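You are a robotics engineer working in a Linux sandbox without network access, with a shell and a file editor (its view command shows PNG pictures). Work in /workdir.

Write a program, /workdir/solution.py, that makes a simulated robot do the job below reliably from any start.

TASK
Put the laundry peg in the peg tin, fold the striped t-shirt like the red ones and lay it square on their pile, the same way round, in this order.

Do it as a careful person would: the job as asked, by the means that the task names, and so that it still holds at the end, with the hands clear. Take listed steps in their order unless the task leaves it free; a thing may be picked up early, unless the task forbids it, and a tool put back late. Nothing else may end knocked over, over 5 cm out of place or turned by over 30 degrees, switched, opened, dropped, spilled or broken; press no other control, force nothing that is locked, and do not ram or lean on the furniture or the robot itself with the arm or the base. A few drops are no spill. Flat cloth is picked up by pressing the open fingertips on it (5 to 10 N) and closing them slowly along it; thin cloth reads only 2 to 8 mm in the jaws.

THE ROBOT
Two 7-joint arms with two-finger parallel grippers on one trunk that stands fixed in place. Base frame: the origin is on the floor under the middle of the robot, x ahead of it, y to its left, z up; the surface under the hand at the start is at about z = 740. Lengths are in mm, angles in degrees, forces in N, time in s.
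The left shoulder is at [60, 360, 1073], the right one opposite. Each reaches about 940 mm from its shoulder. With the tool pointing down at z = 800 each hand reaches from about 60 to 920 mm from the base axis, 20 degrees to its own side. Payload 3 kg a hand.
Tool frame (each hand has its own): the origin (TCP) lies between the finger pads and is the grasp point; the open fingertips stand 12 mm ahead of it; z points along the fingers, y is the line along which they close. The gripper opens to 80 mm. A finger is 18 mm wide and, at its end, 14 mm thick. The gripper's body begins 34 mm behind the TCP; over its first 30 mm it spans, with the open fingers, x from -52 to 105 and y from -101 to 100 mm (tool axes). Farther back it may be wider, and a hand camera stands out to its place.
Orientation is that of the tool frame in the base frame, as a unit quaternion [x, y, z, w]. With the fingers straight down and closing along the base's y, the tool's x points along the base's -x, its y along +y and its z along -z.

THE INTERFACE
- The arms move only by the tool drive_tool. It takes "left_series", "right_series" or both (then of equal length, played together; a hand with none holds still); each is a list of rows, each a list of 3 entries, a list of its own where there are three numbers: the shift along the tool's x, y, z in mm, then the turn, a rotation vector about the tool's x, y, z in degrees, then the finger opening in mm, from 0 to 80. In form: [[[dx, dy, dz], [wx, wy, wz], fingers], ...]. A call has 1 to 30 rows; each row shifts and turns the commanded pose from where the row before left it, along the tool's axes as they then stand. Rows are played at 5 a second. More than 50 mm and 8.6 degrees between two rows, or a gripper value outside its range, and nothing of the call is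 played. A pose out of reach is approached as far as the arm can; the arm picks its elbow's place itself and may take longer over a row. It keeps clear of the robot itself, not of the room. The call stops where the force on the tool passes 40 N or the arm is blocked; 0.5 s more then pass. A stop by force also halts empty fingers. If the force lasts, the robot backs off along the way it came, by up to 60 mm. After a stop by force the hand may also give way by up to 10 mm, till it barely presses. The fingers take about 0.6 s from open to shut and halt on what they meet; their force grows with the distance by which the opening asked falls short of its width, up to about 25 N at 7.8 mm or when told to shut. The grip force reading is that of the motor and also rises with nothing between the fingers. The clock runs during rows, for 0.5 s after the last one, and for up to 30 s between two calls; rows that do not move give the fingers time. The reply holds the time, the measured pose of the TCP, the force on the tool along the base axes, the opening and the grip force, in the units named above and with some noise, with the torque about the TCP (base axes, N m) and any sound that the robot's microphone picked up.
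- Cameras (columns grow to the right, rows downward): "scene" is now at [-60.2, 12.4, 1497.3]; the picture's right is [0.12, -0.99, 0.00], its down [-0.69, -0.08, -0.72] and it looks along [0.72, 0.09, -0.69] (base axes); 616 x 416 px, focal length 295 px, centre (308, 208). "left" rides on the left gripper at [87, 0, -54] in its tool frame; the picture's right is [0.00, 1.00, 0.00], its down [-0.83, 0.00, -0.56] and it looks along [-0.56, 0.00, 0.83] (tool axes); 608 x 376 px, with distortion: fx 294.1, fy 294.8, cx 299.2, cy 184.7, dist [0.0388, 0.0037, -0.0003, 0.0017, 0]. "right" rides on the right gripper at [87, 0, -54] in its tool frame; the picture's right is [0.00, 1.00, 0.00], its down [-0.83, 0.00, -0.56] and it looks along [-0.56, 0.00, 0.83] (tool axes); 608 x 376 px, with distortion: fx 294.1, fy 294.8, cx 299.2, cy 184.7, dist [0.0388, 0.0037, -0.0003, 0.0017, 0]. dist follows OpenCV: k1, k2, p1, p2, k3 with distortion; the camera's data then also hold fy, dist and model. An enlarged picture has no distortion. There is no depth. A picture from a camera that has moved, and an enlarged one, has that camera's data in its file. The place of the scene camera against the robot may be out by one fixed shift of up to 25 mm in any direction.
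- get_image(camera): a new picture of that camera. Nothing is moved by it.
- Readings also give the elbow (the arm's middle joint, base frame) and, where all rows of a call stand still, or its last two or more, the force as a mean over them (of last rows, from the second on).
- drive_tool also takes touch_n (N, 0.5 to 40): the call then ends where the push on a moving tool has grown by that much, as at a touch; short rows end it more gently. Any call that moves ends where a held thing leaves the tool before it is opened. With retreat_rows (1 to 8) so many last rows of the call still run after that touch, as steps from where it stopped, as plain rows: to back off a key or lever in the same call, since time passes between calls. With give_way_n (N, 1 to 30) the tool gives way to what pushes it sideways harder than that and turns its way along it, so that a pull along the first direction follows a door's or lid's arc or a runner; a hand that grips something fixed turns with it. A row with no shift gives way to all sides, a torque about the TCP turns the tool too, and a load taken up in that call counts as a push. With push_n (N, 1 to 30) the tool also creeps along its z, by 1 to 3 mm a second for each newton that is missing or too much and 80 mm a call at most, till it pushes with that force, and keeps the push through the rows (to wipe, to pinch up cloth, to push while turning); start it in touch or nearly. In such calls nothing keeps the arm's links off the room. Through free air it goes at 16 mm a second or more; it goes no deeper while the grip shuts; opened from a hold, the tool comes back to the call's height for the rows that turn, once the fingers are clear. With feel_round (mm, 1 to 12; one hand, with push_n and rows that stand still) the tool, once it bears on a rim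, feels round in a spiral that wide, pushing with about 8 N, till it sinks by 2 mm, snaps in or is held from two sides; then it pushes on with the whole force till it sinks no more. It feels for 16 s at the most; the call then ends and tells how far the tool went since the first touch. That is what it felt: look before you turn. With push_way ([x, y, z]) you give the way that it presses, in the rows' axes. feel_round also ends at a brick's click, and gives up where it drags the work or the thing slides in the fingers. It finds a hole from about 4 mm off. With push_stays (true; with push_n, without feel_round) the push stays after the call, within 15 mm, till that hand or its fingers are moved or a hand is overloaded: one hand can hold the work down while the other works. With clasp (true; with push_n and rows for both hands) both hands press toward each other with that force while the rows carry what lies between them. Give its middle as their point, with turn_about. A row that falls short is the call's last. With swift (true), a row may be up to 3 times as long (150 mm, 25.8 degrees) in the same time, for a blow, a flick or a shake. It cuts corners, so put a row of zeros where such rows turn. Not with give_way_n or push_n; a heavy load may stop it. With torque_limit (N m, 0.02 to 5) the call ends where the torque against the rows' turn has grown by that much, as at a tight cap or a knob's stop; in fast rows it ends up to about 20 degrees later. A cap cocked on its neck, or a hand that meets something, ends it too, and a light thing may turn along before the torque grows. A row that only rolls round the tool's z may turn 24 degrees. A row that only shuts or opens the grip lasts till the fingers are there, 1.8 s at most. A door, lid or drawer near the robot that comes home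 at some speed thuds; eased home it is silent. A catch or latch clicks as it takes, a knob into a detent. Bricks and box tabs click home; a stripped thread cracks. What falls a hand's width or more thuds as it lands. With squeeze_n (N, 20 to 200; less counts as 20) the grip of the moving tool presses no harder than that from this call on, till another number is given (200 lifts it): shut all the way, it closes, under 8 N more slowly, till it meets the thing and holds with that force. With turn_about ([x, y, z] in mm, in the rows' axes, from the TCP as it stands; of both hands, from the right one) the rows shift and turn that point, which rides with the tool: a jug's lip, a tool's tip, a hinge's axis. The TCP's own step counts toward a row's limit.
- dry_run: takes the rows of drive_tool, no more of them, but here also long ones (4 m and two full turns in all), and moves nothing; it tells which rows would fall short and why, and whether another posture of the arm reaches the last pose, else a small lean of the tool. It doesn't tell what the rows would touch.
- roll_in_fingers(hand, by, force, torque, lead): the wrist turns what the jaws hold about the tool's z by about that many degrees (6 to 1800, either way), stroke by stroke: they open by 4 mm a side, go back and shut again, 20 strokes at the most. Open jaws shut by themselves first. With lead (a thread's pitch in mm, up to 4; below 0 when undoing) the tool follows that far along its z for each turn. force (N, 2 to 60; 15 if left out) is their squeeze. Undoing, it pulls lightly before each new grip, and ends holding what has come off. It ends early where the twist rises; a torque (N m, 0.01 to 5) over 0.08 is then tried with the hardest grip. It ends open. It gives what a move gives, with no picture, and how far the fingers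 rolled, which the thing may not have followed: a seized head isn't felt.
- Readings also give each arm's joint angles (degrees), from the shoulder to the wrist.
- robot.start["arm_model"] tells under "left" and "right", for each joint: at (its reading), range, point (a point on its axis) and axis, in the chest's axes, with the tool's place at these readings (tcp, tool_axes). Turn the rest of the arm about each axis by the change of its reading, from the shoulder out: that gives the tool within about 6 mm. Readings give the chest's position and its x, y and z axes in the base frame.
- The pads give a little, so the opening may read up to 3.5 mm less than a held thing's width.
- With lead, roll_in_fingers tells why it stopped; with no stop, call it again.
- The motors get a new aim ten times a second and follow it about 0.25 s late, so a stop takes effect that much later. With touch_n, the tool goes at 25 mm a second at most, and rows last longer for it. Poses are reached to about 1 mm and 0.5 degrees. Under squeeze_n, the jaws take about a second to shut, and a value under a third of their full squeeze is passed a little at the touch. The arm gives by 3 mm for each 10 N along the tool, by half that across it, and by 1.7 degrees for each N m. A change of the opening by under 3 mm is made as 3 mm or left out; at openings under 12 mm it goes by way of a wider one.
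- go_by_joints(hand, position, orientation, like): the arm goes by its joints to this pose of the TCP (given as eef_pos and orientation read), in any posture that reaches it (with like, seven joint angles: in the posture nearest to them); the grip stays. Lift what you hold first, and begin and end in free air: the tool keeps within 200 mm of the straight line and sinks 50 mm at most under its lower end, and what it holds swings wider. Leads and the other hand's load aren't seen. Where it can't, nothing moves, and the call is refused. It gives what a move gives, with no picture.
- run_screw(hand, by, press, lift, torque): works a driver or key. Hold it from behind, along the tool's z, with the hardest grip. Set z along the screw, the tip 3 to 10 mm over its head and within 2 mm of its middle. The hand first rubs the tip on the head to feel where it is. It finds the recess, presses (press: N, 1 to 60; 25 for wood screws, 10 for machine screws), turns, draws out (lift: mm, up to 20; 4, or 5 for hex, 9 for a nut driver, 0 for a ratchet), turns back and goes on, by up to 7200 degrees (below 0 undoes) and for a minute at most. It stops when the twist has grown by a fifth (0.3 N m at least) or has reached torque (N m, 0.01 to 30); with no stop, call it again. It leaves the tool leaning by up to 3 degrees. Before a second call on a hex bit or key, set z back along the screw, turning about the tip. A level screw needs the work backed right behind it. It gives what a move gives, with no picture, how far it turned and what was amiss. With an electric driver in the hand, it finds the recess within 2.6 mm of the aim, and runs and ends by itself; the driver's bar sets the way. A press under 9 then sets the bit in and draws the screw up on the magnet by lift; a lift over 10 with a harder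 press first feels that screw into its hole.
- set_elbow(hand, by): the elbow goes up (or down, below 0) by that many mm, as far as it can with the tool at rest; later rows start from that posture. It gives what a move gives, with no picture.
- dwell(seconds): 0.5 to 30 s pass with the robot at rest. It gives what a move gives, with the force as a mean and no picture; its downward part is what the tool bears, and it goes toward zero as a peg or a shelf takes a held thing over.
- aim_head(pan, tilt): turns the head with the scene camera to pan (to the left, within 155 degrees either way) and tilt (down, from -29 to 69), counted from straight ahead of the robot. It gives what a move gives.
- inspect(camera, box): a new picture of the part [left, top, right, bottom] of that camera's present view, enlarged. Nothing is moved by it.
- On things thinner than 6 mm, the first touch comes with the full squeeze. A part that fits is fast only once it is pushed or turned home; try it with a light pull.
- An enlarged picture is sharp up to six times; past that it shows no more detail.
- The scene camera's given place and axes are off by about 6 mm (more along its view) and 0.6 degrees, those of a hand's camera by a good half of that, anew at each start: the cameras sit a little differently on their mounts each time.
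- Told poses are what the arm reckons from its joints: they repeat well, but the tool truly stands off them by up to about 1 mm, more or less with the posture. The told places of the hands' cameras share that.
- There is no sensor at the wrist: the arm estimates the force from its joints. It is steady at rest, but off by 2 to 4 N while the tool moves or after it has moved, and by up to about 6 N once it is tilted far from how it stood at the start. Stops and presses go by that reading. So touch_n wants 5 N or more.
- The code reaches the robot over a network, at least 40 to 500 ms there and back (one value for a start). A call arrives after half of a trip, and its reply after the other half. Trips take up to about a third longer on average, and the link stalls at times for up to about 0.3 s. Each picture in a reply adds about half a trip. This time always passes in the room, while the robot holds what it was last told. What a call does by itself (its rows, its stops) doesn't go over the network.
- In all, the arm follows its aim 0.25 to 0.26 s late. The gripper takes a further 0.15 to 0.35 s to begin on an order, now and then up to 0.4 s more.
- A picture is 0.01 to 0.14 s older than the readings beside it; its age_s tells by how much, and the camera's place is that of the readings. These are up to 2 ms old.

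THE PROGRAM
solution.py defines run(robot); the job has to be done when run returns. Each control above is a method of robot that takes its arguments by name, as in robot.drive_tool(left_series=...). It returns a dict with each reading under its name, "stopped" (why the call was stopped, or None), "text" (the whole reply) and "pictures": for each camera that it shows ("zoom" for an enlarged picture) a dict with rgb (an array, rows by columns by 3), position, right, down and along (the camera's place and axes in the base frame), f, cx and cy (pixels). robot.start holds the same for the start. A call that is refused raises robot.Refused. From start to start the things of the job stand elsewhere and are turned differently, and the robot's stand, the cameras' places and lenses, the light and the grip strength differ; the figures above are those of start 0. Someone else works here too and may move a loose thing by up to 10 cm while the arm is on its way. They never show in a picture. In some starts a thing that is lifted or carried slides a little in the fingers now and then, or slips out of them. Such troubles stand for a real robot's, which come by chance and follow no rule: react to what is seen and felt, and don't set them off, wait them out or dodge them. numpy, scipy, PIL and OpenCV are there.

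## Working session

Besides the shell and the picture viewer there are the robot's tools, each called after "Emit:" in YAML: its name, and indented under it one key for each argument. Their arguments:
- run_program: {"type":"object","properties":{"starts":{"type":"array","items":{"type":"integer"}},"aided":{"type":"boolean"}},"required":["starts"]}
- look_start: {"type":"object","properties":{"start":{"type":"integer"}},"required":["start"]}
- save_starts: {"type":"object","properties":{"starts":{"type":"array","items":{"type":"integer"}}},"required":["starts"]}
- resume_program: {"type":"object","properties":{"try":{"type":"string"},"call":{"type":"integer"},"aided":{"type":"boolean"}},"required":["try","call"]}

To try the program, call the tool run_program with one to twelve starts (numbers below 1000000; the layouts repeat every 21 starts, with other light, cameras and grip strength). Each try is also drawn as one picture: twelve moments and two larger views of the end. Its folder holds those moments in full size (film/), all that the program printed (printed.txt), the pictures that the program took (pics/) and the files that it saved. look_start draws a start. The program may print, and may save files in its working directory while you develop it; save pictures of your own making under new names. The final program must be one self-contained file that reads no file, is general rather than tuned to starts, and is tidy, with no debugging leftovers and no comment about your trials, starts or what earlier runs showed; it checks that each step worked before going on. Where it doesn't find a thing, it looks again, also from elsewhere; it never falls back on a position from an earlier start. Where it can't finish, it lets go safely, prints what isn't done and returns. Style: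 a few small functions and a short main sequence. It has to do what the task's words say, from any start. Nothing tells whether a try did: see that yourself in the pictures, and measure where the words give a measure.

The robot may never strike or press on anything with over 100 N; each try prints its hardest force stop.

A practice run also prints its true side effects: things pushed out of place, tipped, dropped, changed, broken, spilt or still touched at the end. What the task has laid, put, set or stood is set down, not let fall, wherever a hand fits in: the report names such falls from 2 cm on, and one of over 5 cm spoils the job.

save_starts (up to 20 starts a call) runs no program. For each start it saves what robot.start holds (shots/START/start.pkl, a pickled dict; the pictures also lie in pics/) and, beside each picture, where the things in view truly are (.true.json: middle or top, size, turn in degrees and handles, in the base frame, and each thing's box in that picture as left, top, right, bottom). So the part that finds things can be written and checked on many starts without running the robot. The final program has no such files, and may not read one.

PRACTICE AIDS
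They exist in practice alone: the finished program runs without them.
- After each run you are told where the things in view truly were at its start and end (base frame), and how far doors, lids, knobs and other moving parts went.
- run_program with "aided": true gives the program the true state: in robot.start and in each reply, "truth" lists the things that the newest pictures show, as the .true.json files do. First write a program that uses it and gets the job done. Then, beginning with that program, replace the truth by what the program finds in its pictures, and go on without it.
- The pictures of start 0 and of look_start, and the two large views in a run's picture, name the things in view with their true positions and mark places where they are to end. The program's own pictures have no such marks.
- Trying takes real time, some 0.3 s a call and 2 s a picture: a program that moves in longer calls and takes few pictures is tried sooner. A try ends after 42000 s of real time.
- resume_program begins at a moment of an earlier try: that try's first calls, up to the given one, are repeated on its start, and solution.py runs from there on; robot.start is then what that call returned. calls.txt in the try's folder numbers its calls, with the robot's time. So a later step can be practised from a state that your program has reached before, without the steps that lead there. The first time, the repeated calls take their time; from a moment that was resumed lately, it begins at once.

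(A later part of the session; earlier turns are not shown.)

```bash
cd /workdir && wc -l src/*.py && cat src/d_job.py
```

```text
   56 src/a_head.py
  339 src/b_see.py
  214 src/c_move.py
  667 src/d_job.py
 1276 total
# ---------------------------------------------------------------- the table

class Table:
    """Where things are: the near edge, the tin, the pile and the free stretch between them."""

    def __init__(self, arms):
        self.tin = self.pile = self.home = None
        park(arms)
        for pan in (0, -25, 25):
            arms.turn_head(pan, 44)
            view = survey(arms)
            self.tin = self.tin or find_box(view, view.blue, 125, 85)
            self.pile = self.pile or find_box(view, view.red, *FOLDED)
            if self.tin and self.pile:
                break
        else:
            raise Trouble('the tin or the pile is not in view')
        if pan:
            arms.turn_head(0, 44)
        self.edge = find_edge(view) + 35
        self.middle = self.free_middle()
        self.edge = find_edge(look_down(arms, self))

    def room(self):
        """The least and the most y at which the shirt's middle leaves room for it on both sides."""
        side = np.abs(way(self.pile.angle)) @ FOLDED[::-1] / 2
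        return self.pile.centre[1] + side + 255, self.tin.centre[1] - 288

    def free_middle(self, wish=None):
        low, high = self.room()
        wish = np.clip((low + high) / 2, -80, 0) if wish is None else wish
        return float(np.clip(wish, low, high)) if low < high else (low + high) / 2

    def height_under(self, aims, least):
        """How high things may stand where the hands come down."""
        near = [np.all(np.abs(Lie(box.centre, box.angle).own(aim.place[:2])) < [box.width / 2 + 42, box.length / 2 + 42])
                for box in (self.tin, self.pile) for aim in aims.values()]
        return 56 if any(near) else least

    @property
    def near_hand(self):
        return 'left' if self.middle > 0 else 'right'


def park(arms):
    aims = {hand: in_air(hand, [380, 520 * SIDE[hand], 1100], 0, 80) for hand in SIDE}
    arms.travel(aims)
    for hand, aim in aims.items():
        arms.unwind(hand, aim)


def aside(table, hand, opening=80):
    return in_air(hand, [470, np.clip(table.middle + 450 * SIDE[hand], -520, 520), 1020], -45 * SIDE[hand], opening)


def survey(arms):
    picture = arms.scene([[x, y, TABLE] for x in (470, 1050) for y in (-760, 620)])
    return View(picture, (440, -800), (1080, 620), TABLE + 15, 2.5)


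def look_at(arms, hand, spot, height, level, yaw=0.0, half=(220, 240), others=None):
    arms.travel({hand: looking_at(hand, spot, height, yaw), **(others or {})})
    return View(arms.picture(hand), np.subtract(spot, half), np.add(spot, half), level, 2.0 if height > 260 else 1.5)


def look_down(arms, table, height=530, level=TABLE + 5):
    """The whole free stretch from above."""
    hand = table.near_hand
    return look_at(arms, hand, (table.edge + 0.32 * height, table.middle), height, level, half=(0.6 * height, 400),
                   others={OTHER[hand]: aside(table, OTHER[hand])})


def rise(arms, hands, by=110):
    """Let go and take the hands straight up."""
    arms.move({hand: [raised(arms.now(hand), 0, min(80, arms.width(hand) + 28)), raised(arms.now(hand), by)]
               for hand in hands})


def let_go(arms, table):
    """Bring whatever is still held down on the free stretch, and open."""
    held = arms.holding()
    free = [hand for hand in SIDE if hand not in held]
    if free:
        rise(arms, free, 60)
        arms.travel({hand: aside(table, hand) for hand in free})
    if held:
        apart = 110 * (len(held) - 1)
        spots = {hand: [table.edge + 140, table.middle + apart * SIDE[hand]] for hand in held}
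        heights = (max(900, arms.now(held[0]).place[2]), TABLE + 60)
        arms.move({hand: [in_air(hand, spots[hand] + [z], -60 * SIDE[hand]) for z in heights] for hand in held})
        rise(arms, held)


# ---------------------------------------------------------------- the peg

def along(hand, box):
    """The yaw at which the fingers close across the box's length."""
    out = outward(hand, box.centre)
    return out + wrap(box.angle - out, 180)


def free_spot(view, table):
    """A place on the table that both hands reach, well clear of everything."""
    room = distance_to(view, morph(larger_things(view), cv2.MORPH_OPEN, 3))
    spots = view.points(view.x > table.edge + 45)
    reach = np.maximum(*(np.linalg.norm(spots - shoulder(hand)[:2], axis=1) + 15 * SIDE[hand] for hand in SIDE))
    return spots[np.argmax(np.minimum(view.at(room, spots), 120) - 0.05 * reach - 999 * (reach > 775))]


def pick_peg(arms, table, hand, peg):
    """Returns False, with the peg untouched, if the fingers would land on the shirt."""
    for height in (290, 170):
        view = look_at(arms, hand, peg.centre, height, TABLE + 12, along(hand, peg),
                       others={OTHER[hand]: aside(table, OTHER[hand])})
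        peg = find_peg(view)
        if peg is None:
            raise Trouble('the peg is not where it was')
    if view.at(distance_to(view, larger_things(view) & view.cloth), peg.centre + np.outer([-30, 30], way(peg.angle + 90))).min() < 10:
        return False
    grasp = in_air(hand, np.append(peg.centre, TABLE + TIPS + 4), along(hand, peg), most=18)
    arms.move({hand: raised(grasp, 28, 46)})
    arms.move({hand: grasp}, touch_n=8)
    arms.carry({hand: [raised(arms.now(hand), 0, 0), raised(grasp, 30), raised(grasp, 115)]})
    return True


def set_peg_down(arms, hand, spot, floor, yaw):
    aim = in_air(hand, np.append(spot, floor + TIPS + 4), yaw, most=9)
    arms.carry({hand: raised(aim, 40)})
    arms.carry({hand: aim}, touch_n=6)
    arms.move({hand: [raised(arms.now(hand), 0, arms.width(hand) + 14), raised(aim, 100)]})


def peg_in_tin(arms, table):
    view = look_at(arms, 'left', table.tin.centre, 220, TABLE + 14, along('left', table.tin))
    tin = find_box(view, view.blue, 125, 85)
    if tin is None:
        return False
    table.tin = tin
    inside = morph(view.hull(view.blue | (np.hypot(view.x - tin.centre[0], view.y - tin.centre[1]) < 45)),
                   cv2.MORPH_ERODE, view.size(12))
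    return morph(inside & ~view.blue, cv2.MORPH_OPEN, view.size(6)).sum() * view.res ** 2 > 450


def bring_peg_to_tin(arms, table):
    hand = 'left'
    for height in (130, 60):
        yaw = along(hand, table.tin)
        arms.carry({hand: in_air(hand, np.append(table.tin.centre - 0.4 * height * way(yaw), TABLE + 50 + height), yaw)},
                   rest=1)
        view = View(arms.picture(hand), table.tin.centre - 220, table.tin.centre + 220, TABLE + 33, 1.5)
        table.tin = find_box(view, view.blue, 125, 85) or table.tin
    set_peg_down(arms, hand, table.tin.centre, TABLE + 4, along(hand, table.tin))


def put_peg_in_tin(arms, table):
    """Only the left hand reaches the tin: the right one brings it a peg that lies too far off."""
    for attempt in range(7):
        try:
            park(arms)
            view = survey(arms)
            peg = find_peg(view) or find_peg(look_down(arms, table))
            if peg is None and peg_in_tin(arms, table):
                return
            hand = 'left' if peg and np.linalg.norm(peg.centre - shoulder('left')[:2]) < 775 else 'right'
            if peg is None or not pick_peg(arms, table, hand, peg):
                move_shirt(arms, table, table.middle + (120 if attempt % 2 == 0 else -100))
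            elif hand == 'right':
                spot = free_spot(view, table)
                arms.carry({hand: in_air(hand, np.append(spot, TABLE + 130), 60)})
                set_peg_down(arms, hand, spot, TABLE, 60)
            else:
                bring_peg_to_tin(arms, table)
                if peg_in_tin(arms, table):
                    return
        except Trouble as trouble:
            print('peg:', trouble)
            let_go(arms, table)
    raise Trouble('the peg is not in the tin')


def move_shirt(arms, table, y):
    """Lift the shirt off whatever it covers, and let it down in a heap at this y."""
    hand, x = pinch_corner(arms, table), table.edge + 165
    places = [arms.now(hand).place + [0, 0, 200], [x, y, 1270], [x, y, TABLE + 70]]
    arms.carry({hand: [in_air(hand, place, facing(hand)) for place in places]})
    rise(arms, [hand])


# ---------------------------------------------------------------- opening the shirt

def facing(hand):
    """The yaw at which two hands hold a sheet between them, their cameras outward."""
    return -90.0 * SIDE[hand]


def pinch_at(arms, table, hand, spot, yaw, opening=32, height=10):
    aims = {hand: on_table(hand, spot, yaw)}
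    arms.pinch(aims, opening, table.height_under(aims, height))


def pinch_corner(arms, table):
    """Take the shirt by the corner that sticks out at its near left. Plain cloth, near the collar, is for the left hand."""
    view = look_down(arms, table)
    clear_of_tin = np.hypot(view.x - table.tin.centre[0], view.y - table.tin.centre[1]) > 115
    mask = view.shirt(clear_of_tin & (view.x > table.edge))
    tip = farthest_tip(view.points(mask), way(120), 36)
    hand = 'left' if abs(view.at(view.stripes(mask), tip)) < 0.5 else 'right'
    hand = hand if np.linalg.norm(tip - shoulder(hand)[:2]) < 805 else OTHER[hand]
    arms.travel({OTHER[hand]: aside(table, OTHER[hand])})
    pinch_at(arms, table, hand, tip, 30 if hand == 'right' else -60, 36, 20)
    return hand


def take_far_corner(arms, table, keeper):
    """Let the shirt hang from one hand, draw it out on the table, and pinch the trailing corner with the other."""
    hand, side, x = OTHER[keeper], SIDE[keeper], table.edge + 135
    places = [np.append(arms.now(keeper).place[:2], max(arms.now(keeper).place[2], TABLE + 145)),
              [x, table.middle - 60 * side, 1300]]
    arms.carry({keeper: [in_air(keeper, place, facing(keeper)) for place in places], hand: aside(table, hand)}, step=70)
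    places = [[x, table.middle - 150 * side, 1270], [x, table.middle + 270 * side, 885]]
    arms.carry({keeper: [in_air(keeper, place, facing(keeper)) for place in places]})
    view = look_at(arms, hand, (x, table.middle - 50 * side), 340, TABLE + 5, facing(hand), half=(200, 290))
    pinch_at(arms, table, hand, farthest_tip(view.points(view.shirt(view.x > table.edge)), [0, -side], 30), facing(hand))


def sheet(table, x, height, span):
    return {hand: in_air(hand, [x, table.middle + SIDE[hand] * span / 2, TABLE + height], facing(hand)) for hand in SIDE}


def span_of(arms):
    return np.linalg.norm(arms.now('left').place - arms.now('right').place)


def hang_taut(arms, table):
    """Lift the shirt with both hands, draw it taut and see how it hangs."""
    x, height = table.edge + 150, 475
    aims = sheet(table, x, height, max(span_of(arms) - 5, 270))
    arms.carry({hand: [raised(arms.now(hand), 70), aim] for hand, aim in aims.items()})
    arms.carry(sheet(table, x, height, 560), step=10, touch_n=5)
    span = span_of(arms)
    low, high = (TABLE, table.middle - span / 2 - 100), (TABLE + height - 20, table.middle + span / 2 + 100)
    picture = arms.scene([[x, y, z] for z in (low[0], high[0] + 60) for y in (low[1], high[1])])
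    return Hang(View(picture, low, high, x, 2.5, upright=True), arms.now('left').place, span)


TAKES = [('hem', (148, 7), (0.7, -0.7), 0),             # places on the rim to move a hand to: the part, its (u, v),
         ('sleeve', (186, 358), (0.57, 0.82), 0),       # the way out of the cloth, and how much worse it serves
         ('sleeve', (140, 384), (0.43, 0.9), 30),
         ('sleeve', (100, 399), (0.36, 0.93), 70)]


def nearest_grip(own):
    """Which part of the shirt this (u, v) is nearest to, on which side, and how near."""
    side = np.sign(own[0]) or 1.0
    gaps = {part: np.linalg.norm(own * [side, 1] - grip) for part, grip in GRIPS.items()}
    part = min(gaps, key=gaps.get)
    return part, side, gaps[part]


def hangs_by_one_side(hang):
    """Whether the left hand has a sleeve, and the right one the hem corner on the same side."""
    parts, sides, gaps = zip(*map(nearest_grip, hang.ends))
    near = [gap < 80 or (abs(u) > 75 and v > 360) for gap, (u, v) in zip(gaps, hang.ends)]
    return hang.misfit < MISFIT and parts == tuple(PARTS.values()) and sides[0] == sides[1] and all(near)


def next_grip(hang):
    """The hand that keeps its hold, and the free-hanging (s, d) for the other, with the way out of the cloth there."""
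    options = []
    ring = 20 * way(np.arange(0, 360, 45)).T
    for keeper, at in (('left', 0), ('right', hang.span)):
        kept, kept_side, gap = nearest_grip(hang.grips[keeper])
        for (part, own, out, worse), side in ((take, side) for take in TAKES for side in (1, -1)):
            place, beyond = (hang.place((own + mm * np.array(out)) * [side, 1]) for mm in (0, 20))
            if place[1] > 130 and abs(place[0] - at) > 130 and hang.layers(place + ring).max() < 2:
                diagonal = int(side != kept_side)
                changes_left = 2 if part == kept else diagonal if kept == PARTS[keeper] else 4 - diagonal
                cost = worse + (gap if kept == 'hem' else 30 + 3 * gap) + 150 * changes_left
                options.append((cost, keeper, place, beyond - place))
    return min(options, key=lambda option: option[0])[1:] if options else None


def regrip(arms, table, hang, keeper, place, out):
    """Lay the hanging part on the table, trailing toward the robot, and move one hand to this place on it."""
    hand, span = OTHER[keeper], hang.span - 25
    x = min(table.edge + max(hang.depth, place[1] + 30), *(farthest_x(h, table.middle + SIDE[h] * span / 2, 860) for h in SIDE))
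    start, end = sheet(table, x - hang.depth - 25, hang.depth + 25, span), sheet(table, x, 85, span)
    arms.carry({h: [start[h], end[h]] for h in SIDE})
    rise(arms, [hand], 60)
    expected = np.array([x + 45 - place[1], table.middle + span * (0.5 - place[0] / hang.span)])
    view = look_at(arms, hand, (table.edge + 110, expected[1]), 340, TABLE + 5, facing(hand), half=(190, 260))
    spot = farthest_tip(view.points(view.shirt(view.x > table.edge)), -out[::-1], 34, expected)
    spot[0] = max(spot[0], table.edge + 22)
    pinch_at(arms, table, hand, spot, heading(arms.now(keeper).place[:2] - spot))


def change_grip(arms, table, hang):
    """Move one hand to a better place on the shirt, or just give up the older grip if none is in sight."""
    choice = next_grip(hang) if hang.misfit < MISFIT else None
    if choice:
        regrip(arms, table, hang, *choice)
    else:
        hand = OTHER[arms.newest]
        arms.move({hand: raised(arms.now(hand), 0, 40)}, rest=2)


def hold_one_side(arms, table):
    """Take the shirt up and change grips till it hangs by one side. Returns how it hangs and the number of changes."""
    changes = 0
    while not arms.late():
        held = arms.holding()
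        try:
            if not held:
                pinch_corner(arms, table)
            elif len(held) == 1:
                take_far_corner(arms, table, held[0])
< truncated lines 324-380 >
... shirt down toward the robot and fold the side that is held back over it."""
    u = {hand: GRIPS[part][0] if exact else np.clip(abs(hang.grips[hand][0]), 120, CORNERS[part][0] - 20)
         for hand, part in PARTS.items()}
    run = np.sqrt((span_of(arms) - 14) ** 2 - (u['left'] - u['right']) ** 2)
    grips = {'left': (u['left'], GRIPS['hem'][1] + run), 'right': (u['right'], GRIPS['hem'][1])}
    y = table.free_middle(-44) - LENGTH / 2
    far = min(farthest_x(hand, y + v, 895) for hand, (_, v) in grips.items())
    x = min(table.edge + CREASE + 20, 652, far - 240,
            farthest_x('left', y + GRIPS['sleeve'][1], 832) - GRIPS['sleeve'][0] - JAW / 2)
    lie, paths = Lie((x, y), 90), {}
    for hand, (u, v) in grips.items():
        end = np.append(lie.place([6 - u, v]), TABLE + TIPS + 20)
        top = np.array([min(far, x + 285), end[1], TABLE + TIPS + 262 + u])
        paths[hand] = [in_air(hand, place, facing(hand)) for place in (top, top, top, (top + end) / 2, end)]
    arms.carry(paths)
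    fold_side(arms, lie, grips, -1)
    return lie


def pinch_far_side(arms, table, points, lies, to_fold):
    """Take the far edge by the sleeve and by the hem. To fold the sleeve, take it nearer to its tip."""
    aims, inward = {}, {}
    for hand, part in PARTS.items():
        lie = lies[part]
        u, v = GRIPS[part] + [JAW / 2, 0]
        if part == 'sleeve':
            own, u = lie.own(points), u + 20 * to_fold
            v = min(v + 4, own[np.abs(own[:, 0] - u) < 5, 1].max(initial=v - 20 * to_fold) - 15)
        x, y = lie.place([u, v])
        aims[hand] = on_table(hand, [min(x, farthest_x(hand, y, 835)), y], facing(hand) + lie.angle - 90)
        inward[hand] = -lie.axes[0]
    arms.pinch(aims, JAW, table.height_under(aims, 10), inward)


def lies_true(points, lie, lies):
    """Whether the far corners and the collar are where the near crease says they should be."""
    hem, sleeve = (lie.own(lies[part].place(corner)) - corner for part, corner in CORNERS.items())
    return np.all(np.abs([*hem, *(sleeve + [9, 10]), neck_offset(lie.own(points))]) < [30, 35, 36, 50, 22])


def fold_sides(arms, table):
    """Turn the shirt over till it lies flat on its front, and fold both sides in."""
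    uneven = 0
    while True:
        hang, changes = hold_one_side(arms, table)
        exact = changes == 0 and max(nearest_grip(own)[2] for own in hang.ends) < 50
        try:
            guess = lay_across(arms, table, hang, exact)
            view = look_down(arms, table)
            mask = view.shirt()
            points = view.points(mask)
            lies = {part: corner_lie(points, guess, part) for part in CORNERS}
            flat = flatness(view, mask, lies)
            uneven += int(flat < 0.6) + 2 * int(flat < 0.22)
            if uneven > 2:              # it is twisted in itself: let it hang from one corner again
                uneven = 0
                continue
            lie, crooked = near_crease(points, guess)
            ready = exact and hang.front and flat > 0.6 and crooked < 16 and lies_true(points, lie, lies)
            pinch_far_side(arms, table, points, lies, ready)
            if ready:
                return fold_side(arms, lie, {hand: (lie.own(arms.now(hand).place[:2])[0], 1.025 * GRIPS[part][1] - 4)
                                             for hand, part in PARTS.items()}, 1)
        except Slip:
            free_empty_hands(arms)


def pinch_right_end(arms, table, points, box, far, pose, inset, height):
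    """Take both corners of the folded shirt's right end, this far in. Returns where each hand then is."""
    lie, spots = Lie(box.centre, box.angle), {}
    u, v = lie.own(points).T
    middle = np.percentile(u[v < 70 - box.length / 2], [2, 98]).mean()
    for hand, across in ((far, APART / 2), (OTHER[far], -APART / 2)):
        end = v[np.abs(u - middle - 0.9 * across) < 14].min(initial=25 - box.length / 2)
        spots[hand] = lie.place([middle + across, end + inset])
    opening = inset + 15
    aims = pose({hand: np.append(spot - opening / 2 * lie.axes[1], TABLE + TIPS) for hand, spot in spots.items()})
    park(arms)
    arms.travel({hand: [aside(table, hand), Aim(aim.place + [0, 130 * SIDE[hand], 130], aim.turn)] for hand, aim in aims.items()})
    arms.pinch(aims, opening, table.height_under(aims, height), dict.fromkeys(SIDE, lie.axes[1]))
    return spots


def fold_in_half(arms, table):
    """Fold the hem half of the strip onto the collar half."""
    view = look_down(arms, table, 480, TABLE + 8)
    points = view.points(view.shirt())
    strip = outline_of(points, 90)
    if strip.length < 385 or abs(strip.width - FOLDED[1]) > 25 or bulge(points, strip) > 18:
        raise Trouble('the sides are not folded neatly')
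    spots, leftward = pinch_right_end(arms, table, points, strip, 'right', side_by_side, 30, 13), way(strip.angle)
    crease = strip.centre + (strip.length / 2 - FOLDED[0] + 21) * leftward          # it will roll out a little when lifted
    reaches = {hand: (crease - spot) @ leftward * leftward for hand, spot in spots.items()}
    fold_over(arms, {hand: spots[hand] + reaches[hand] for hand in SIDE}, reaches, dict.fromkeys(SIDE, 22),
              lambda places, _: side_by_side(places))


# ---------------------------------------------------------------- stacking

def look_at_pile(arms, table, level):
    return look_at(arms, 'right', table.pile.centre, 400, level, half=(260, 280), others={'left': aside(table, 'left')})


def find_pile(arms, table, covered=False):
    """See where the pile stands now; its angle is the heading of its collar end. Where it first stood is its home."""
    for _ in range(2):
        view = look_at_pile(arms, table, TABLE + (44 if covered else 34))
        box = find_box(view, view.footprint(view.red | (covered and view.cloth), 24), *FOLDED)
        if box:
            collar = table.pile.angle + wrap(box.angle - table.pile.angle, 90) if table.home else collar_heading(view, box)
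            shortfall = 0 if covered else (FOLDED[0] - box.length) / 2 + 2
            table.pile = Box(box.centre + shortfall * way(wrap(collar, 180)), *FOLDED, collar)
            table.home = table.home or table.pile
            return table.pile
        park(arms)
        view = survey(arms)
        box = find_box(view, view.red | (covered and view.cloth & view.top), *FOLDED)
        table.pile = table.pile._replace(centre=(box or table.pile).centre)
    raise Trouble('the pile is not in view')


def slide(arms, start, end):
    """Press the right hand's open fingertips on the pile, and draw it from one aim to the other."""
    arms.travel({'right': [raised(start, PILE_TOP - TABLE + z, 80) for z in (100, 30, 4)]})
    for _ in range(5):
        arms.move({'right': [arms.now('right')] * 5}, push_n=9)
        if arms.readings['right_contact_force'][2] > 4.5:
            break
    arms.move({'right': [arms.now('right')] * 3}, push_n=16)
    arms.move({'right': raised(end, arms.now('right').place[2] - end.place[2])}, step=14, push_n=16)
    rise(arms, ['right'])


def draw_pile(arms, table, spot):
    for _ in range(3):
        pile, yaw = table.pile, wrap(table.pile.angle, 180)
        slide(arms, on_table('right', pile.centre, yaw), on_table('right', spot, 10))
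        table.pile = pile._replace(centre=spot, angle=pile.angle + 10 - yaw)
        if np.linalg.norm(find_pile(arms, table).centre - spot) < 35:
            return
    raise Trouble('the pile does not follow the hand')


def make_room(arms, table):
    """Draw the pile aside if it stands where the shirt is to be folded."""
    find_pile(arms, table)
    low, high = table.room()
    middle = min(high, -80)
    if low > min(high + 10, -40):
        x, y = table.home.centre
        draw_pile(arms, table, np.array([x, min(y, middle - 380)]))
    table.middle = table.free_middle()


def push_pile(arms, pile, side, distance, turn):
    """Push the pile along an arc with both fingertips at its foot; side is the push's heading against the pile's."""
    def pile_at(done):
        angle = turn * done / distance
        return pile._replace(centre=pile.centre + done * way(pile.angle + side + angle / 2), angle=pile.angle + angle)

    def aim(done, back, up=0):
        toward = pile_at(done).angle + side
        spot = pile_at(done).centre - (FOLDED[int(side % 180 != 0)] / 2 + 12 + back) * way(toward)
        return Aim(np.append(spot, TABLE + 20 + up), upright(toward, 18, toward), 80)
    arms.travel({'right': [Aim(aim(0, 30, 150).place, upright(45)), aim(0, 30, 120), aim(0, 30, 50)]})
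    if not arms.move({'right': aim(0, 28)}, touch_n=12):
        arms.move({'right': [aim(0, 5), aim(distance, 0)]}, step=12, touch_n=15)
    done = min(np.linspace(0, distance, 60), key=lambda d: np.linalg.norm(aim(d, 0).place[:2] - arms.now('right').place[:2]))
    arms.travel({'right': [aim(done, 30, 10), aim(done, 35, 120), Aim(aim(done, 35, 150).place, upright(45))]})
    return pile_at(done)


def push_pile_home(arms, table, covered):
    """Push the pile back to its place: once from its side and once from its end, which share the turn."""
    for _ in range(3):
        pile, home = table.pile, table.home
        turn, share = wrap(home.angle - pile.angle), 0.5
        if np.linalg.norm(home.centre - pile.centre) < 30 and abs(turn) < 18:
            return
        for _ in range(6):
            ways = way(pile.angle + np.array([share * turn / 2 - 90, (1 + share) * turn / 2]))
            across, ahead = np.linalg.solve(ways, home.centre - pile.centre)
            share = abs(across) / (abs(across) + abs(ahead) + 1)
        for side, distance, part in ((-90, across, share), (0, ahead, 1 - share)):
            if abs(distance) > 12:
                table.pile = push_pile(arms, table.pile, side + 180 * (distance < 0), abs(distance), part * turn)
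        find_pile(arms, table, covered)
    raise Trouble('the pile is not back in its place')


def carry_to_pile(arms, table, points):
    """Lift the folded shirt by its crease, turn its collar half the pile's way and draw it down onto the pile."""
    packet, pile = outline_of(points, 90), table.pile
    far, inset = 'left' if abs(wrap(pile.angle)) < 90 else 'right', 26
    spots = pinch_right_end(arms, table, points, packet, far, lambda places: along_crease(far, places), inset, 19)
    start, axis = (spots['left'] + spots['right']) / 2, heading(spots[far] - spots[OTHER[far]])
    end, hang = pile.centre + (inset - 13 - packet.length / 2) * way(pile.angle), packet.length - inset
    top, turn = end + (hang + 35) * way(pile.angle), wrap(pile.angle + 90 - axis)

    def aims(middle, turned, z, lean=0, opening=None):
        half = APART / 2 * way(axis + turned * turn)
        places = {far: np.append(middle + half, z + TIPS), OTHER[far]: np.append(middle - half, z + TIPS)}
        return along_crease(far, places, lean, opening)

    def over(run, up, lean, opening=None):
        return aims(end + run * way(pile.angle), 1, PILE_TOP + up, lean, opening)
    arms.carry(in_turn(aims(start + [0, 30], 0, TABLE + 100), aims(start + [0, 30], 0.25, TABLE + 195),
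                       aims(0.75 * start + 0.25 * top, 0.55, PILE_TOP + hang + 30, 10), over(hang + 35, hang + 27, 30)),
               step=30, rest=3)
    arms.carry(in_turn(over(hang - 8, hang - 20, 28), over(hang / 2, hang / 2 - 8, 22), over(35, 36, 20), over(0, 18, 20)), step=28)
    gap = 20 + max(map(arms.width, SIDE))
    arms.move(in_turn(*[over(-9, 17, 20, gap)] * 3, over(-24, 60, 20), over(-30, 130, 0)), step=35)
    arms.travel({hand: Aim(arms.now(hand).place + [0, 130 * SIDE[hand], 60], arms.now(hand).turn) for hand in SIDE})
    park(arms)


def lay_on_pile(arms, table):
    view = look_down(arms, table, 400, TABLE + 16)
    points = view.points(view.shirt())
    packet = outline_of(points, 90)
    if abs(packet.length - FOLDED[0] + 12) > 30 or abs(packet.width - FOLDED[1]) > 27 or bulge(points, packet) > 20:
        raise Trouble('the shirt is not folded neatly')
    find_pile(arms, table)
    draw_pile(arms, table, np.array([min(table.edge + 122, 650), min(-240, packet.centre[1] - packet.length / 2 - 175)]))
    view = look_at(arms, 'left', packet.centre, 400, TABLE + 22, others={'right': aside(table, 'right')})
    carry_to_pile(arms, table, view.points(view.shirt()))


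def packet_on_pile(arms, table):
    """The points that the folded shirt covers, and whether its front is up."""
    view = look_at_pile(arms, table, PILE_TOP + 14)
    mask = view.shirt()
    return view.points(view.footprint(mask, 12)), shows_heart(view, mask)


def tuck_in(arms, lie, side, row, edge, line):
    """Push one side of the folded shirt from this edge back to the line, with the fingertips just above the pile."""
    def aim(u, up=0):
        return Aim(np.append(lie.place([side * (u + 9), row]), PILE_TOP + TIPS + 3 + up), upright(wrap(lie.angle, 180) + 90), 30)
    arms.travel({'right': [aim(edge + 18, 120), aim(edge + 18, 20)]})
    arms.move({'right': [aim(edge + 18), aim(line - 13), aim(line - 13), aim(edge + 15)]}, step=14)      # it springs back
    arms.travel({'right': aim(edge + 15, 120)})


def square_up(arms, table):
    """Tuck in what sticks out at the folded shirt's sides. Returns whether it then lies square on the pile."""
    lie = Lie(table.pile.centre, table.pile.angle)
    points, front = packet_on_pile(arms, table)
    for _ in range(5):
        side, row, edge, line = sticking_out(lie.own(points))
        if not 8 < edge - line < 45:
            break
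        tuck_in(arms, lie, side, row, edge, line)
        points, front = packet_on_pile(arms, table)
    packet = outline_of(points, lie.angle)
    return front and overhang(packet, table.pile) < 25 and bulge(points, packet) < 15


def covers_pile(arms, table):
    view = look_at_pile(arms, table, PILE_TOP)
    own = Lie(table.pile.centre, table.pile.angle).own(view.points(morph(view.cloth, cv2.MORPH_OPEN, view.size(10))))
    return np.all(np.abs(own) < np.add(FOLDED[::-1], 60) / 2, axis=1).sum() * view.res ** 2 > 600


def fold_and_stack(arms, table):
    done = covered = False
    while not done and not arms.late(400 if covered else 100):
        try:
            if covered:
                move_shirt(arms, table, table.middle + 80)
            make_room(arms, table)
            fold_sides(arms, table)
            fold_in_half(arms, table)
            lay_on_pile(arms, table)
            done = square_up(arms, table)
        except Trouble as trouble:
            print('shirt:', trouble)
            let_go(arms, table)
        covered = done or covers_pile(arms, table)
    if table.home:
        push_pile_home(arms, table, covered)
    if not done:
        raise Trouble('the shirt does not lie neatly folded on the pile')


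def run(robot):
    arms = Arms(robot)
    try:
        table = Table(arms)
        put_peg_in_tin(arms, table)
        fold_and_stack(arms, table)
    except Trouble as trouble:
        print('Not done:', trouble)
    park(arms)
```

```bash
cd /workdir && cat src/a_head.py src/b_see.py
```

```text
"""Put the peg in the tin, then fold the striped t-shirt and lay it on the pile of red ones.

Lengths are in mm and angles in degrees, in the robot's base frame. Places on the shirt are
given as (u, v): u across from its centre line, v from the hem toward the collar. The shirt is
folded lying across the table with its collar to the left, so u grows away from the robot.
"""
from collections import namedtuple

import cv2
import numpy as np
from scipy.spatial.transform import Rotation

TABLE = 740.0                      # height of the table top
TIPS = 12.0                        # the fingertips stand this far ahead of the TCP
SIDE = {'left': 1, 'right': -1}
OTHER = {'left': 'right', 'right': 'left'}
CAMERA = np.array([87.0, 0.0, -54.0])
HALF_OUTLINE = [(0, 0), (160, 0), (158, 252), (203, 246), (247, 325), (147, 385), (45, 424), (0, 412)]
OUTLINE = np.array(HALF_OUTLINE + [(-u, v) for u, v in HALF_OUTLINE[-2:0:-1]], float)
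LENGTH, YOKE = 424.0, 320.0        # the shirt is plain from the yoke to the collar
CORNERS = {'hem': np.array([160.0, 0.0]), 'sleeve': np.array([247.0, 325.0])}
POINTING = {'hem': np.array([0.707, -0.707]), 'sleeve': np.array([0.975, 0.222])}
FOLDED = (229.0, 189.0)            # length and width of a folded shirt
PILE_TOP = TABLE + 42
GRIPS = {'hem': np.array([137.0, 18.0]), 'sleeve': np.array([175.0, 348.0])}      # where one side is held
PARTS = {'left': 'sleeve', 'right': 'hem'}
CREASE = 90.0                      # the u at which the sides are folded in
APART = 150.0                      # how near to each other the hands can work
MISFIT = 0.43                      # a picture of the hanging shirt that is explained worse isn't trusted
PATIENCE = 1100.0                  # seconds after which nothing is begun anew


class Trouble(Exception):
    """A step did not work."""


class Slip(Trouble):
    """A hand that should hold something is empty."""


def unit(v):
    return np.asarray(v, float) / (np.linalg.norm(v) + 1e-9)


def heading(v):
    return np.degrees(np.arctan2(v[1], v[0]))


def way(angle):
    return np.array([np.cos(np.radians(angle)), np.sin(np.radians(angle))])


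def wrap(angle, period=360):
    return (angle + period / 2) % period - period / 2


# ---------------------------------------------------------------- seeing

def project(picture, points):
    d = np.asarray(points, float) - picture['position']
    depth = np.maximum(d @ picture['along'], 1.0)
    x, y = d @ picture['right'] / depth, d @ picture['down'] / depth
    if 'dist' in picture:
        k1, k2, p1, p2, _ = picture['dist']
        r2 = x * x + y * y
        gain = 1 + k1 * r2 + k2 * r2 * r2
        x, y = (x * gain + 2 * p1 * x * y + p2 * (r2 + 2 * x * x),
                y * gain + p1 * (r2 + 2 * y * y) + 2 * p2 * x * y)
    return picture['cx'] + picture['f'] * x, picture['cy'] + picture.get('fy', picture['f']) * y


def disc(size):
    return cv2.getStructuringElement(cv2.MORPH_ELLIPSE, (size, size))


def morph(mask, how, size):
    return cv2.morphologyEx(mask.astype(np.uint8), how, disc(size)) > 0


def blur(image, sigma):
    return cv2.GaussianBlur(image.astype(np.float32), (0, 0), sigma)


def distance_to(view, mask):
    return np.minimum(cv2.distanceTransform((~mask).astype(np.uint8), cv2.DIST_L2, 3), 9999) * view.res


class View:
    """A picture redrawn on a level plane (or on an upright one, with x as the height), and its colours."""

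    def __init__(self, picture, low, high, level, res=2.0, upright=False):
        self.low, self.res, self.level, self.eye = np.array(low, float), res, level, np.array(picture['position'])
        self.x, self.y = np.meshgrid(np.arange(low[0], high[0], res), np.arange(low[1], high[1], res), indexing='ij')
        plane = [self.x, self.y, np.full_like(self.x, level)]
        col, row = project(picture, np.stack(plane[::-1] if upright else plane, -1))
        rows, cols = picture['rgb'].shape[:2]
        self.seen = (col > 1) & (col < cols - 2) & (row > 1) & (row < rows - 2)
        if 'dist' in picture:
            self.seen &= (row < 258) | (np.abs(col - 300) < 70)       # the open fingers hide the rest
        self.rgb = cv2.remap(picture['rgb'], col.astype(np.float32), row.astype(np.float32), cv2.INTER_LINEAR)
        bright = np.log(blur(self.rgb, 1.2 / res) + 4)
        red, blue = bright[..., 0] - bright[..., 1], bright[..., 2] - bright[..., 1]
        wood = self.seen & (blue < -0.3) & (red < 0.33)
        if wood.sum() < 200:
            raise Trouble('the table is not in view')
        red, blue = red - np.median(red[wood]), blue - np.median(blue[wood])
        self.light = bright[..., 1]
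        self.table = self.seen & (blue < 0.12) & (np.abs(red) < 0.12)
        self.red = self.seen & (blue > 0.2) & (red > 0.3)
        self.top = self.seen & self.hull(morph(self.table | self.red, cv2.MORPH_OPEN, self.size(24)))
        x, y = self.points(self.top | morph(self.table, cv2.MORPH_OPEN, self.size(14))).T
        near = upright | ((self.x < x.max() + 60) & (self.y > y.min() - 60) & (self.y < y.max() + 60))
        self.cloth = self.seen & near & (blue > 0.29) & (red < -0.045) & (red > -0.42)
        self.blue = self.top & (blue > 0.5) & (red < -0.42)
        self.beige = self.top & (blue > 0.14) & (blue < 0.42) & (red > -0.07) & (red < 0.13)

    def hull(self, mask):
        corners = [cv2.findNonZero(blob.astype(np.uint8)) for blob in self.blobs(mask, 6000)]
        if not corners:
            raise Trouble('the table is not in view')
        return cv2.fillConvexPoly(np.zeros(mask.shape, np.uint8), cv2.convexHull(np.vstack(corners)), 1) > 0

    def points(self, mask):
        return np.stack([self.x[mask], self.y[mask]], -1)

    def pixels(self, points):
        return (np.asarray(points) - self.low) / self.res

    def at(self, image, points):
        index = np.clip(np.rint(self.pixels(points)).astype(int), 0, np.array(image.shape[:2]) - 1)
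        return image[index[..., 0], index[..., 1]]

    def footprint(self, mask, below):
        """What is left of a thick thing's mask without its sides, which reach this far below the view's level."""
        gain = (self.eye[2] - self.level) / (self.eye[2] - self.level + below)
        return mask & self.at(mask, self.eye[:2] + gain * (np.stack([self.x, self.y], -1) - self.eye[:2]))

    def size(self, mm):
        return int(mm / self.res) // 2 * 2 + 1

    def blobs(self, mask, least):
        """The mask's connected parts of at least this area, the largest first, with their holes filled."""
        contours, _ = cv2.findContours(mask.astype(np.uint8), cv2.RETR_EXTERNAL, cv2.CHAIN_APPROX_SIMPLE)
        contours = sorted(contours, key=cv2.contourArea, reverse=True)
        return [cv2.drawContours(np.zeros(mask.shape, np.uint8), [c], -1, 1, -1) > 0
                for c in contours if cv2.contourArea(c) * self.res ** 2 >= least]

    def shirt(self, allowed=True):
        mask = self.cloth & allowed & ~morph(self.blue, cv2.MORPH_DILATE, self.size(8))
        mask = morph(morph(mask, cv2.MORPH_CLOSE, self.size(6)), cv2.MORPH_OPEN, self.size(10))
        stripes = np.abs(self.stripes(mask)) > 0.5
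        found = [b for b in self.blobs(mask, 1500) if (b & stripes).sum() > 0.15 * b.sum()]
        if not found:
            raise Trouble('the striped t-shirt is not in view')
        return found[0]

    def stripes(self, mask):
        """Per pixel a complex number: 0 on plain cloth, else of size 1 at twice the heading across the stripes."""
        inner = morph(mask, cv2.MORPH_ERODE, self.size(10))
        along_x, along_y = np.gradient(blur(self.light, 2 / self.res), self.res)
        twice = inner * (along_x + 1j * along_y) ** 2
        sigma = 9 / self.res
        mean = (blur(twice.real, sigma) + 1j * blur(twice.imag, sigma)) / (blur(inner, sigma) + 0.05)
        return mask * mean / np.maximum(np.abs(mean), 0.0008)


Box = namedtuple('Box', 'centre length width angle')


def box_round(points):
    """The smallest rectangle round the points; angle is the heading of its long side."""
    centre, (a, b), angle = cv2.minAreaRect(points.astype(np.float32))
    return Box(np.array(centre), max(a, b), min(a, b), wrap(angle if a >= b else angle + 90, 180))


def larger_things(view):
    return morph(view.cloth & ~view.beige, cv2.MORPH_OPEN, view.size(14)) | view.red | view.blue


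def find_peg(view):
    mask = view.beige & ~morph(larger_things(view), cv2.MORPH_DILATE, view.size(8))
    mask = morph(morph(mask, cv2.MORPH_CLOSE, view.size(7)), cv2.MORPH_OPEN, view.size(7))
    for blob in view.blobs(mask, 400):
        box = box_round(view.points(blob))
        rim = morph(blob, cv2.MORPH_DILATE, view.size(24)) & ~morph(blob, cv2.MORPH_DILATE, view.size(10))
        if 55 < box.length < 115 and box.width < 42 and view.table[rim & view.top].mean() > 0.5:
            return box
    return None


def find_box(view, mask, length, width):
    """The patch of this colour that has about this size."""
    for blob in view.blobs(morph(mask, cv2.MORPH_CLOSE, view.size(8)), 0.5 * length * width):
        box = box_round(view.points(blob))
        if box.length < length + 90 and box.width < width + 90:
            return box
    return None


def find_edge(view):
    """How far ahead the table begins."""
    return float(np.percentile([view.x[column.argmax(), 0] for column in view.top.T if column.any()], 30))


class Lie:
    """How the flat shirt lies: where its hem's middle is and which way its collar points."""

    def __init__(self, origin, angle):
        self.origin, self.angle = np.array(origin, float), angle
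        self.axes = np.array([way(angle - 90), way(angle)])

    def place(self, own):
        return self.origin + np.asarray(own, float) @ self.axes

    def own(self, points):
        return (np.asarray(points) - self.origin) @ self.axes.T


def along_outline(corners, step=6.0):
    """Points along a chain of corners, and the unit normals there."""
    points, normals = [], []
    for a, b in zip(corners, corners[1:]):
        a, b = np.array(a, float), np.array(b, float)
        for share in np.arange(step / 2, np.linalg.norm(b - a), step):
            points.append(a + share * unit(b - a))
            normals.append(unit([b[1] - a[1], a[0] - b[0]]))
    return np.array(points), np.array(normals)


def rim_of(view, mask):
    """The mask's outline, where it is really seen against something else."""
    hidden = morph(~view.top, cv2.MORPH_DILATE, 5)
    return mask & ~morph(mask, cv2.MORPH_ERODE, 3) & ~hidden


def corner_lie(points, lie, part):
    """How the shirt lies, judging by its far hem corner or sleeve tip alone; lie is a rough guess."""
    out = POINTING[part] @ lie.axes
    tip = points[np.argmax(points @ out)]
    inner = points[np.linalg.norm(points - tip, axis=1) < 70].mean(0)
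    angle = lie.angle + np.clip(wrap(heading(tip - inner) - heading(out)), -25, 25)
    return Lie(tip + 3 * out - Lie((0, 0), angle).place(CORNERS[part]), angle)


def flatness(view, mask, lies):
    """How much of the far half's outline is where it should be, going by its two corners."""
    own = np.array(list(CORNERS.values()))
    seen = np.array([lies[part].place(corner) for part, corner in zip(CORNERS, own)])
    angle = 90 + heading(seen[1] - seen[0]) - heading(own[1] - own[0])
    lie = Lie(seen.mean(0) - Lie((0, 0), angle).place(own.mean(0)), wrap(angle))
    outline = lie.place(along_outline(HALF_OUTLINE[:-1])[0])
    return np.mean(view.at(distance_to(view, rim_of(view, mask)), outline) < 14)


def side_edge(own, rows, side):
    """How far these (u, v) reach to one side, in each row."""
    return np.array([(side * own[np.abs(own[:, 1] - row) < 5, 0]).max(initial=0) for row in rows])


def near_crease(points, guess):
    """How the shirt lies, judging by its folded near side, and by how much that crease is crooked."""
    rows = np.arange(40, 390, 20)
    edge = side_edge(guess.own(points), rows, -1)
    line = np.polyfit(rows, edge, 1)
    hem, collar = (guess.place([CREASE + 3 - np.polyval(line, row), row]) for row in (0, LENGTH))
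    lie = Lie(hem, heading(collar - hem))
    u, v = lie.own(points).T
    start = np.percentile(v[u < 20], 0.7)
    return Lie(lie.place([0, start]), lie.angle), np.abs(np.polyval(line, rows) - edge).max()


def neck_offset(own):
    """The u at which the top edge of these (u, v) looks most like a collar between two shoulders."""
    top, across = own[own[:, 1] > YOKE, ::-1], np.arange(-70, 72, 4.0)
    shape = np.interp(np.abs(across), [0, 30, 45, 147], [416, 418, 424, 385])

    def misfit(shift):
        gaps = side_edge(top, across + shift, 1) - shape
        return np.abs(gaps - np.polyval(np.polyfit(across, gaps, 1), across)).mean()
    return min(range(-40, 41, 4), key=misfit)


def outline_of(points, angle):
    """The rectangle round the partly folded shirt, whose length runs about this way."""
    lie = Lie((0, 0), angle + wrap(box_round(points).angle - angle, 90))
    low, high = np.percentile(lie.own(points), [0.3, 99.7], axis=0)
    return Box(lie.place((low + high) / 2), *(high - low)[::-1], lie.angle)


def bulge(points, box):
    """The most by which a part of the folded shirt sticks out of one of its sides."""
    own, rows = Lie(box.centre, box.angle).own(points), np.arange(15 - box.length / 2, box.length / 2 - 25, 8)
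    return max(edge.max() - np.median(edge) for edge in (side_edge(own, rows, side) for side in (1, -1)))


def sticking_out(own):
    """Where these (u, v) stick out most at the pile's sides: the side, the row, how far they reach and how far they should."""
    rows, found = np.arange(-100, 105, 10), []
    for side in (1, -1):
        edge = side_edge(own, rows, side)
        weights = np.maximum(edge - edge.max() + 8, 0) * (np.abs(rows - rows[edge.argmax()]) < 45)
        line = np.clip(np.percentile(edge, 30), FOLDED[1] / 2 - 8, FOLDED[1] / 2 + 8)
        found.append((side, np.clip(np.average(rows, weights=weights), -80, 80), edge.max(), line))
    return max(found, key=lambda spot: spot[2] - spot[3])


def collar_heading(view, box):
    """Which end of the pile has the collar: its seam is dark and its neck is cut in."""
    u, v = Lie(box.centre, box.angle).own(np.stack([view.x, view.y], -1)).transpose(2, 0, 1)
    dark = np.maximum(0, blur(view.light, 7) - blur(view.light, 1))
    signs = [dark[(np.abs(u) < 40) & (np.abs(end * v - 58) < 24)].mean()
             + 0.02 * np.mean(~view.red[(np.abs(u) < 30) & (np.abs(end * v - box.length / 2 + 8) < 5)]) for end in (1, -1)]
    return wrap(box.angle + 180 * (signs[1] > signs[0]))


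def overhang(packet, pile):
    """The most by which a corner of the folded shirt's outline is off the pile's edges."""
    signs = np.array([(1, 1), (1, -1), (-1, 1), (-1, -1)]) / 2
    corners = Lie(packet.centre, packet.angle).place(signs * [packet.width, packet.length])
    return np.abs(Lie(pile.centre, pile.angle).own(corners) - signs * FOLDED[::-1]).max()


def shows_heart(view, mask):
    return any(blob.sum() * view.res ** 2 < 2500 for blob in view.blobs(view.red & mask, 100))


def farthest_tip(points, direction, inset=40, near=None):
    """A place to pinch just inside the part that reaches farthest in this direction, near a given place if any."""
    reach = points @ unit(direction)
    if near is not None:
        gaps = points - near
        reach -= 0.008 * (gaps @ way(heading(direction) + 90)) ** 2 + 999 * (np.linalg.norm(gaps, axis=1) > 110)
    return points[np.linalg.norm(points - points[np.argmax(reach)], axis=1) < inset].mean(0)


def pattern_at(own):
    """What the shirt has at these (u, v): 0 nothing, 1 stripes, 2 plain cloth."""
    pattern = cv2.fillPoly(np.zeros((400, 400), np.uint8), [np.rint(OUTLINE[:, ::-1] / 5 + 200).astype(np.int32)], 1)
    index = np.clip(np.rint(own / 5 + 200).astype(int), 0, 399)
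    return pattern[index[..., 0], index[..., 1]] * (1 + (own[..., 1] > YOKE))


class Hang:
    """The shirt as it hangs taut between the hands, doubled over the line from one grip to the other.

    Places on it are (s, d): s from the left hand toward the right one, d down from that line.
    """

    def __init__(self, view, left, span):
        mask, self.span = view.shirt(), span
        self.grid = np.stack(np.meshgrid(np.arange(10, span, 14.0), np.arange(40, 450, 14.0)), -1).reshape(-1, 2)
        pixels = left[[2, 1]] - self.grid[:, ::-1]
        self.stripes = view.at(view.stripes(mask), pixels)
        self.filled = view.at(mask, pixels)
        self.seen = self.filled & (view.at(view.top, pixels) | (np.abs(self.stripes) > 0.6))      # the wall is plain too
        self.front = shows_heart(view, mask)
        rim, normals = along_outline(np.vstack([OUTLINE, OUTLINE[:1]]), 25)
        spots = np.vstack([rim - 12 * normals, (rim - 55 * normals)[::2]])
        pairs = np.array([(a, b) for a in spots[spots[:, 0] > 0] for b in spots])
        nudges = (np.indices((3, 3, 3, 3)).reshape(4, -1).T - 1).reshape(-1, 2, 2)
        for step in (12, 6, 0):
            pairs = pairs[np.abs(np.linalg.norm(pairs[:, 0] - pairs[:, 1], axis=1) - min(0.93 * span, 490)) < 35]
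            misfits = self.misfits(pairs)
            pairs = (pairs[np.argsort(misfits)[:5], None] + step * nudges).reshape(-1, 2, 2)
        self.misfit, self.ends = misfits.min(), pairs[0]
        self.grips = dict(zip(SIDE, self.ends))
        self.depth = self.grid[self.seen, 1].max()

    def own(self, ends, places, side):
        """The (u, v) that hang at these places, on one side of the line."""
        start, run = ends[..., 0, None, :], ends[..., 1, None, :] - ends[..., 0, None, :]
        across = side * run[..., ::-1] * [1, -1] * self.span / (run ** 2).sum(-1, keepdims=True)
        return start + places[:, :1] / self.span * run + places[:, 1:] * across

    def misfits(self, pairs):
        """For each pair of grips, the share of the picture that it doesn't explain."""
        kinds, costs = [], []
        for side in (1, -1):
            kinds.append(pattern_at(self.own(pairs, self.grid, side)))
            run = (pairs[:, 1] - pairs[:, 0]) @ [-side, 1j]
            expected = (kinds[-1] == 1) * (run / np.abs(run))[:, None] ** 2
            costs.append(np.where(self.filled, 0.5 * np.abs(self.stripes - expected), 0.7))
        totals = [np.where(kinds[a] > 0, costs[a], np.where(kinds[b] > 0, costs[b], self.seen)).sum(1)
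                  for a, b in ((0, 1), (1, 0))]
        return np.minimum(*totals) / max(self.seen.sum(), 1)

    def place(self, own):
        run = self.ends[1] - self.ends[0]
        across, along = Lie(self.ends[0], heading(run)).own(own)
        stretch = self.span / np.linalg.norm(run)
        return np.array([along * stretch, abs(across) / stretch])

    def layers(self, places):
        return sum((pattern_at(self.own(self.ends, places, side)) > 0).astype(int) for side in (1, -1))
```

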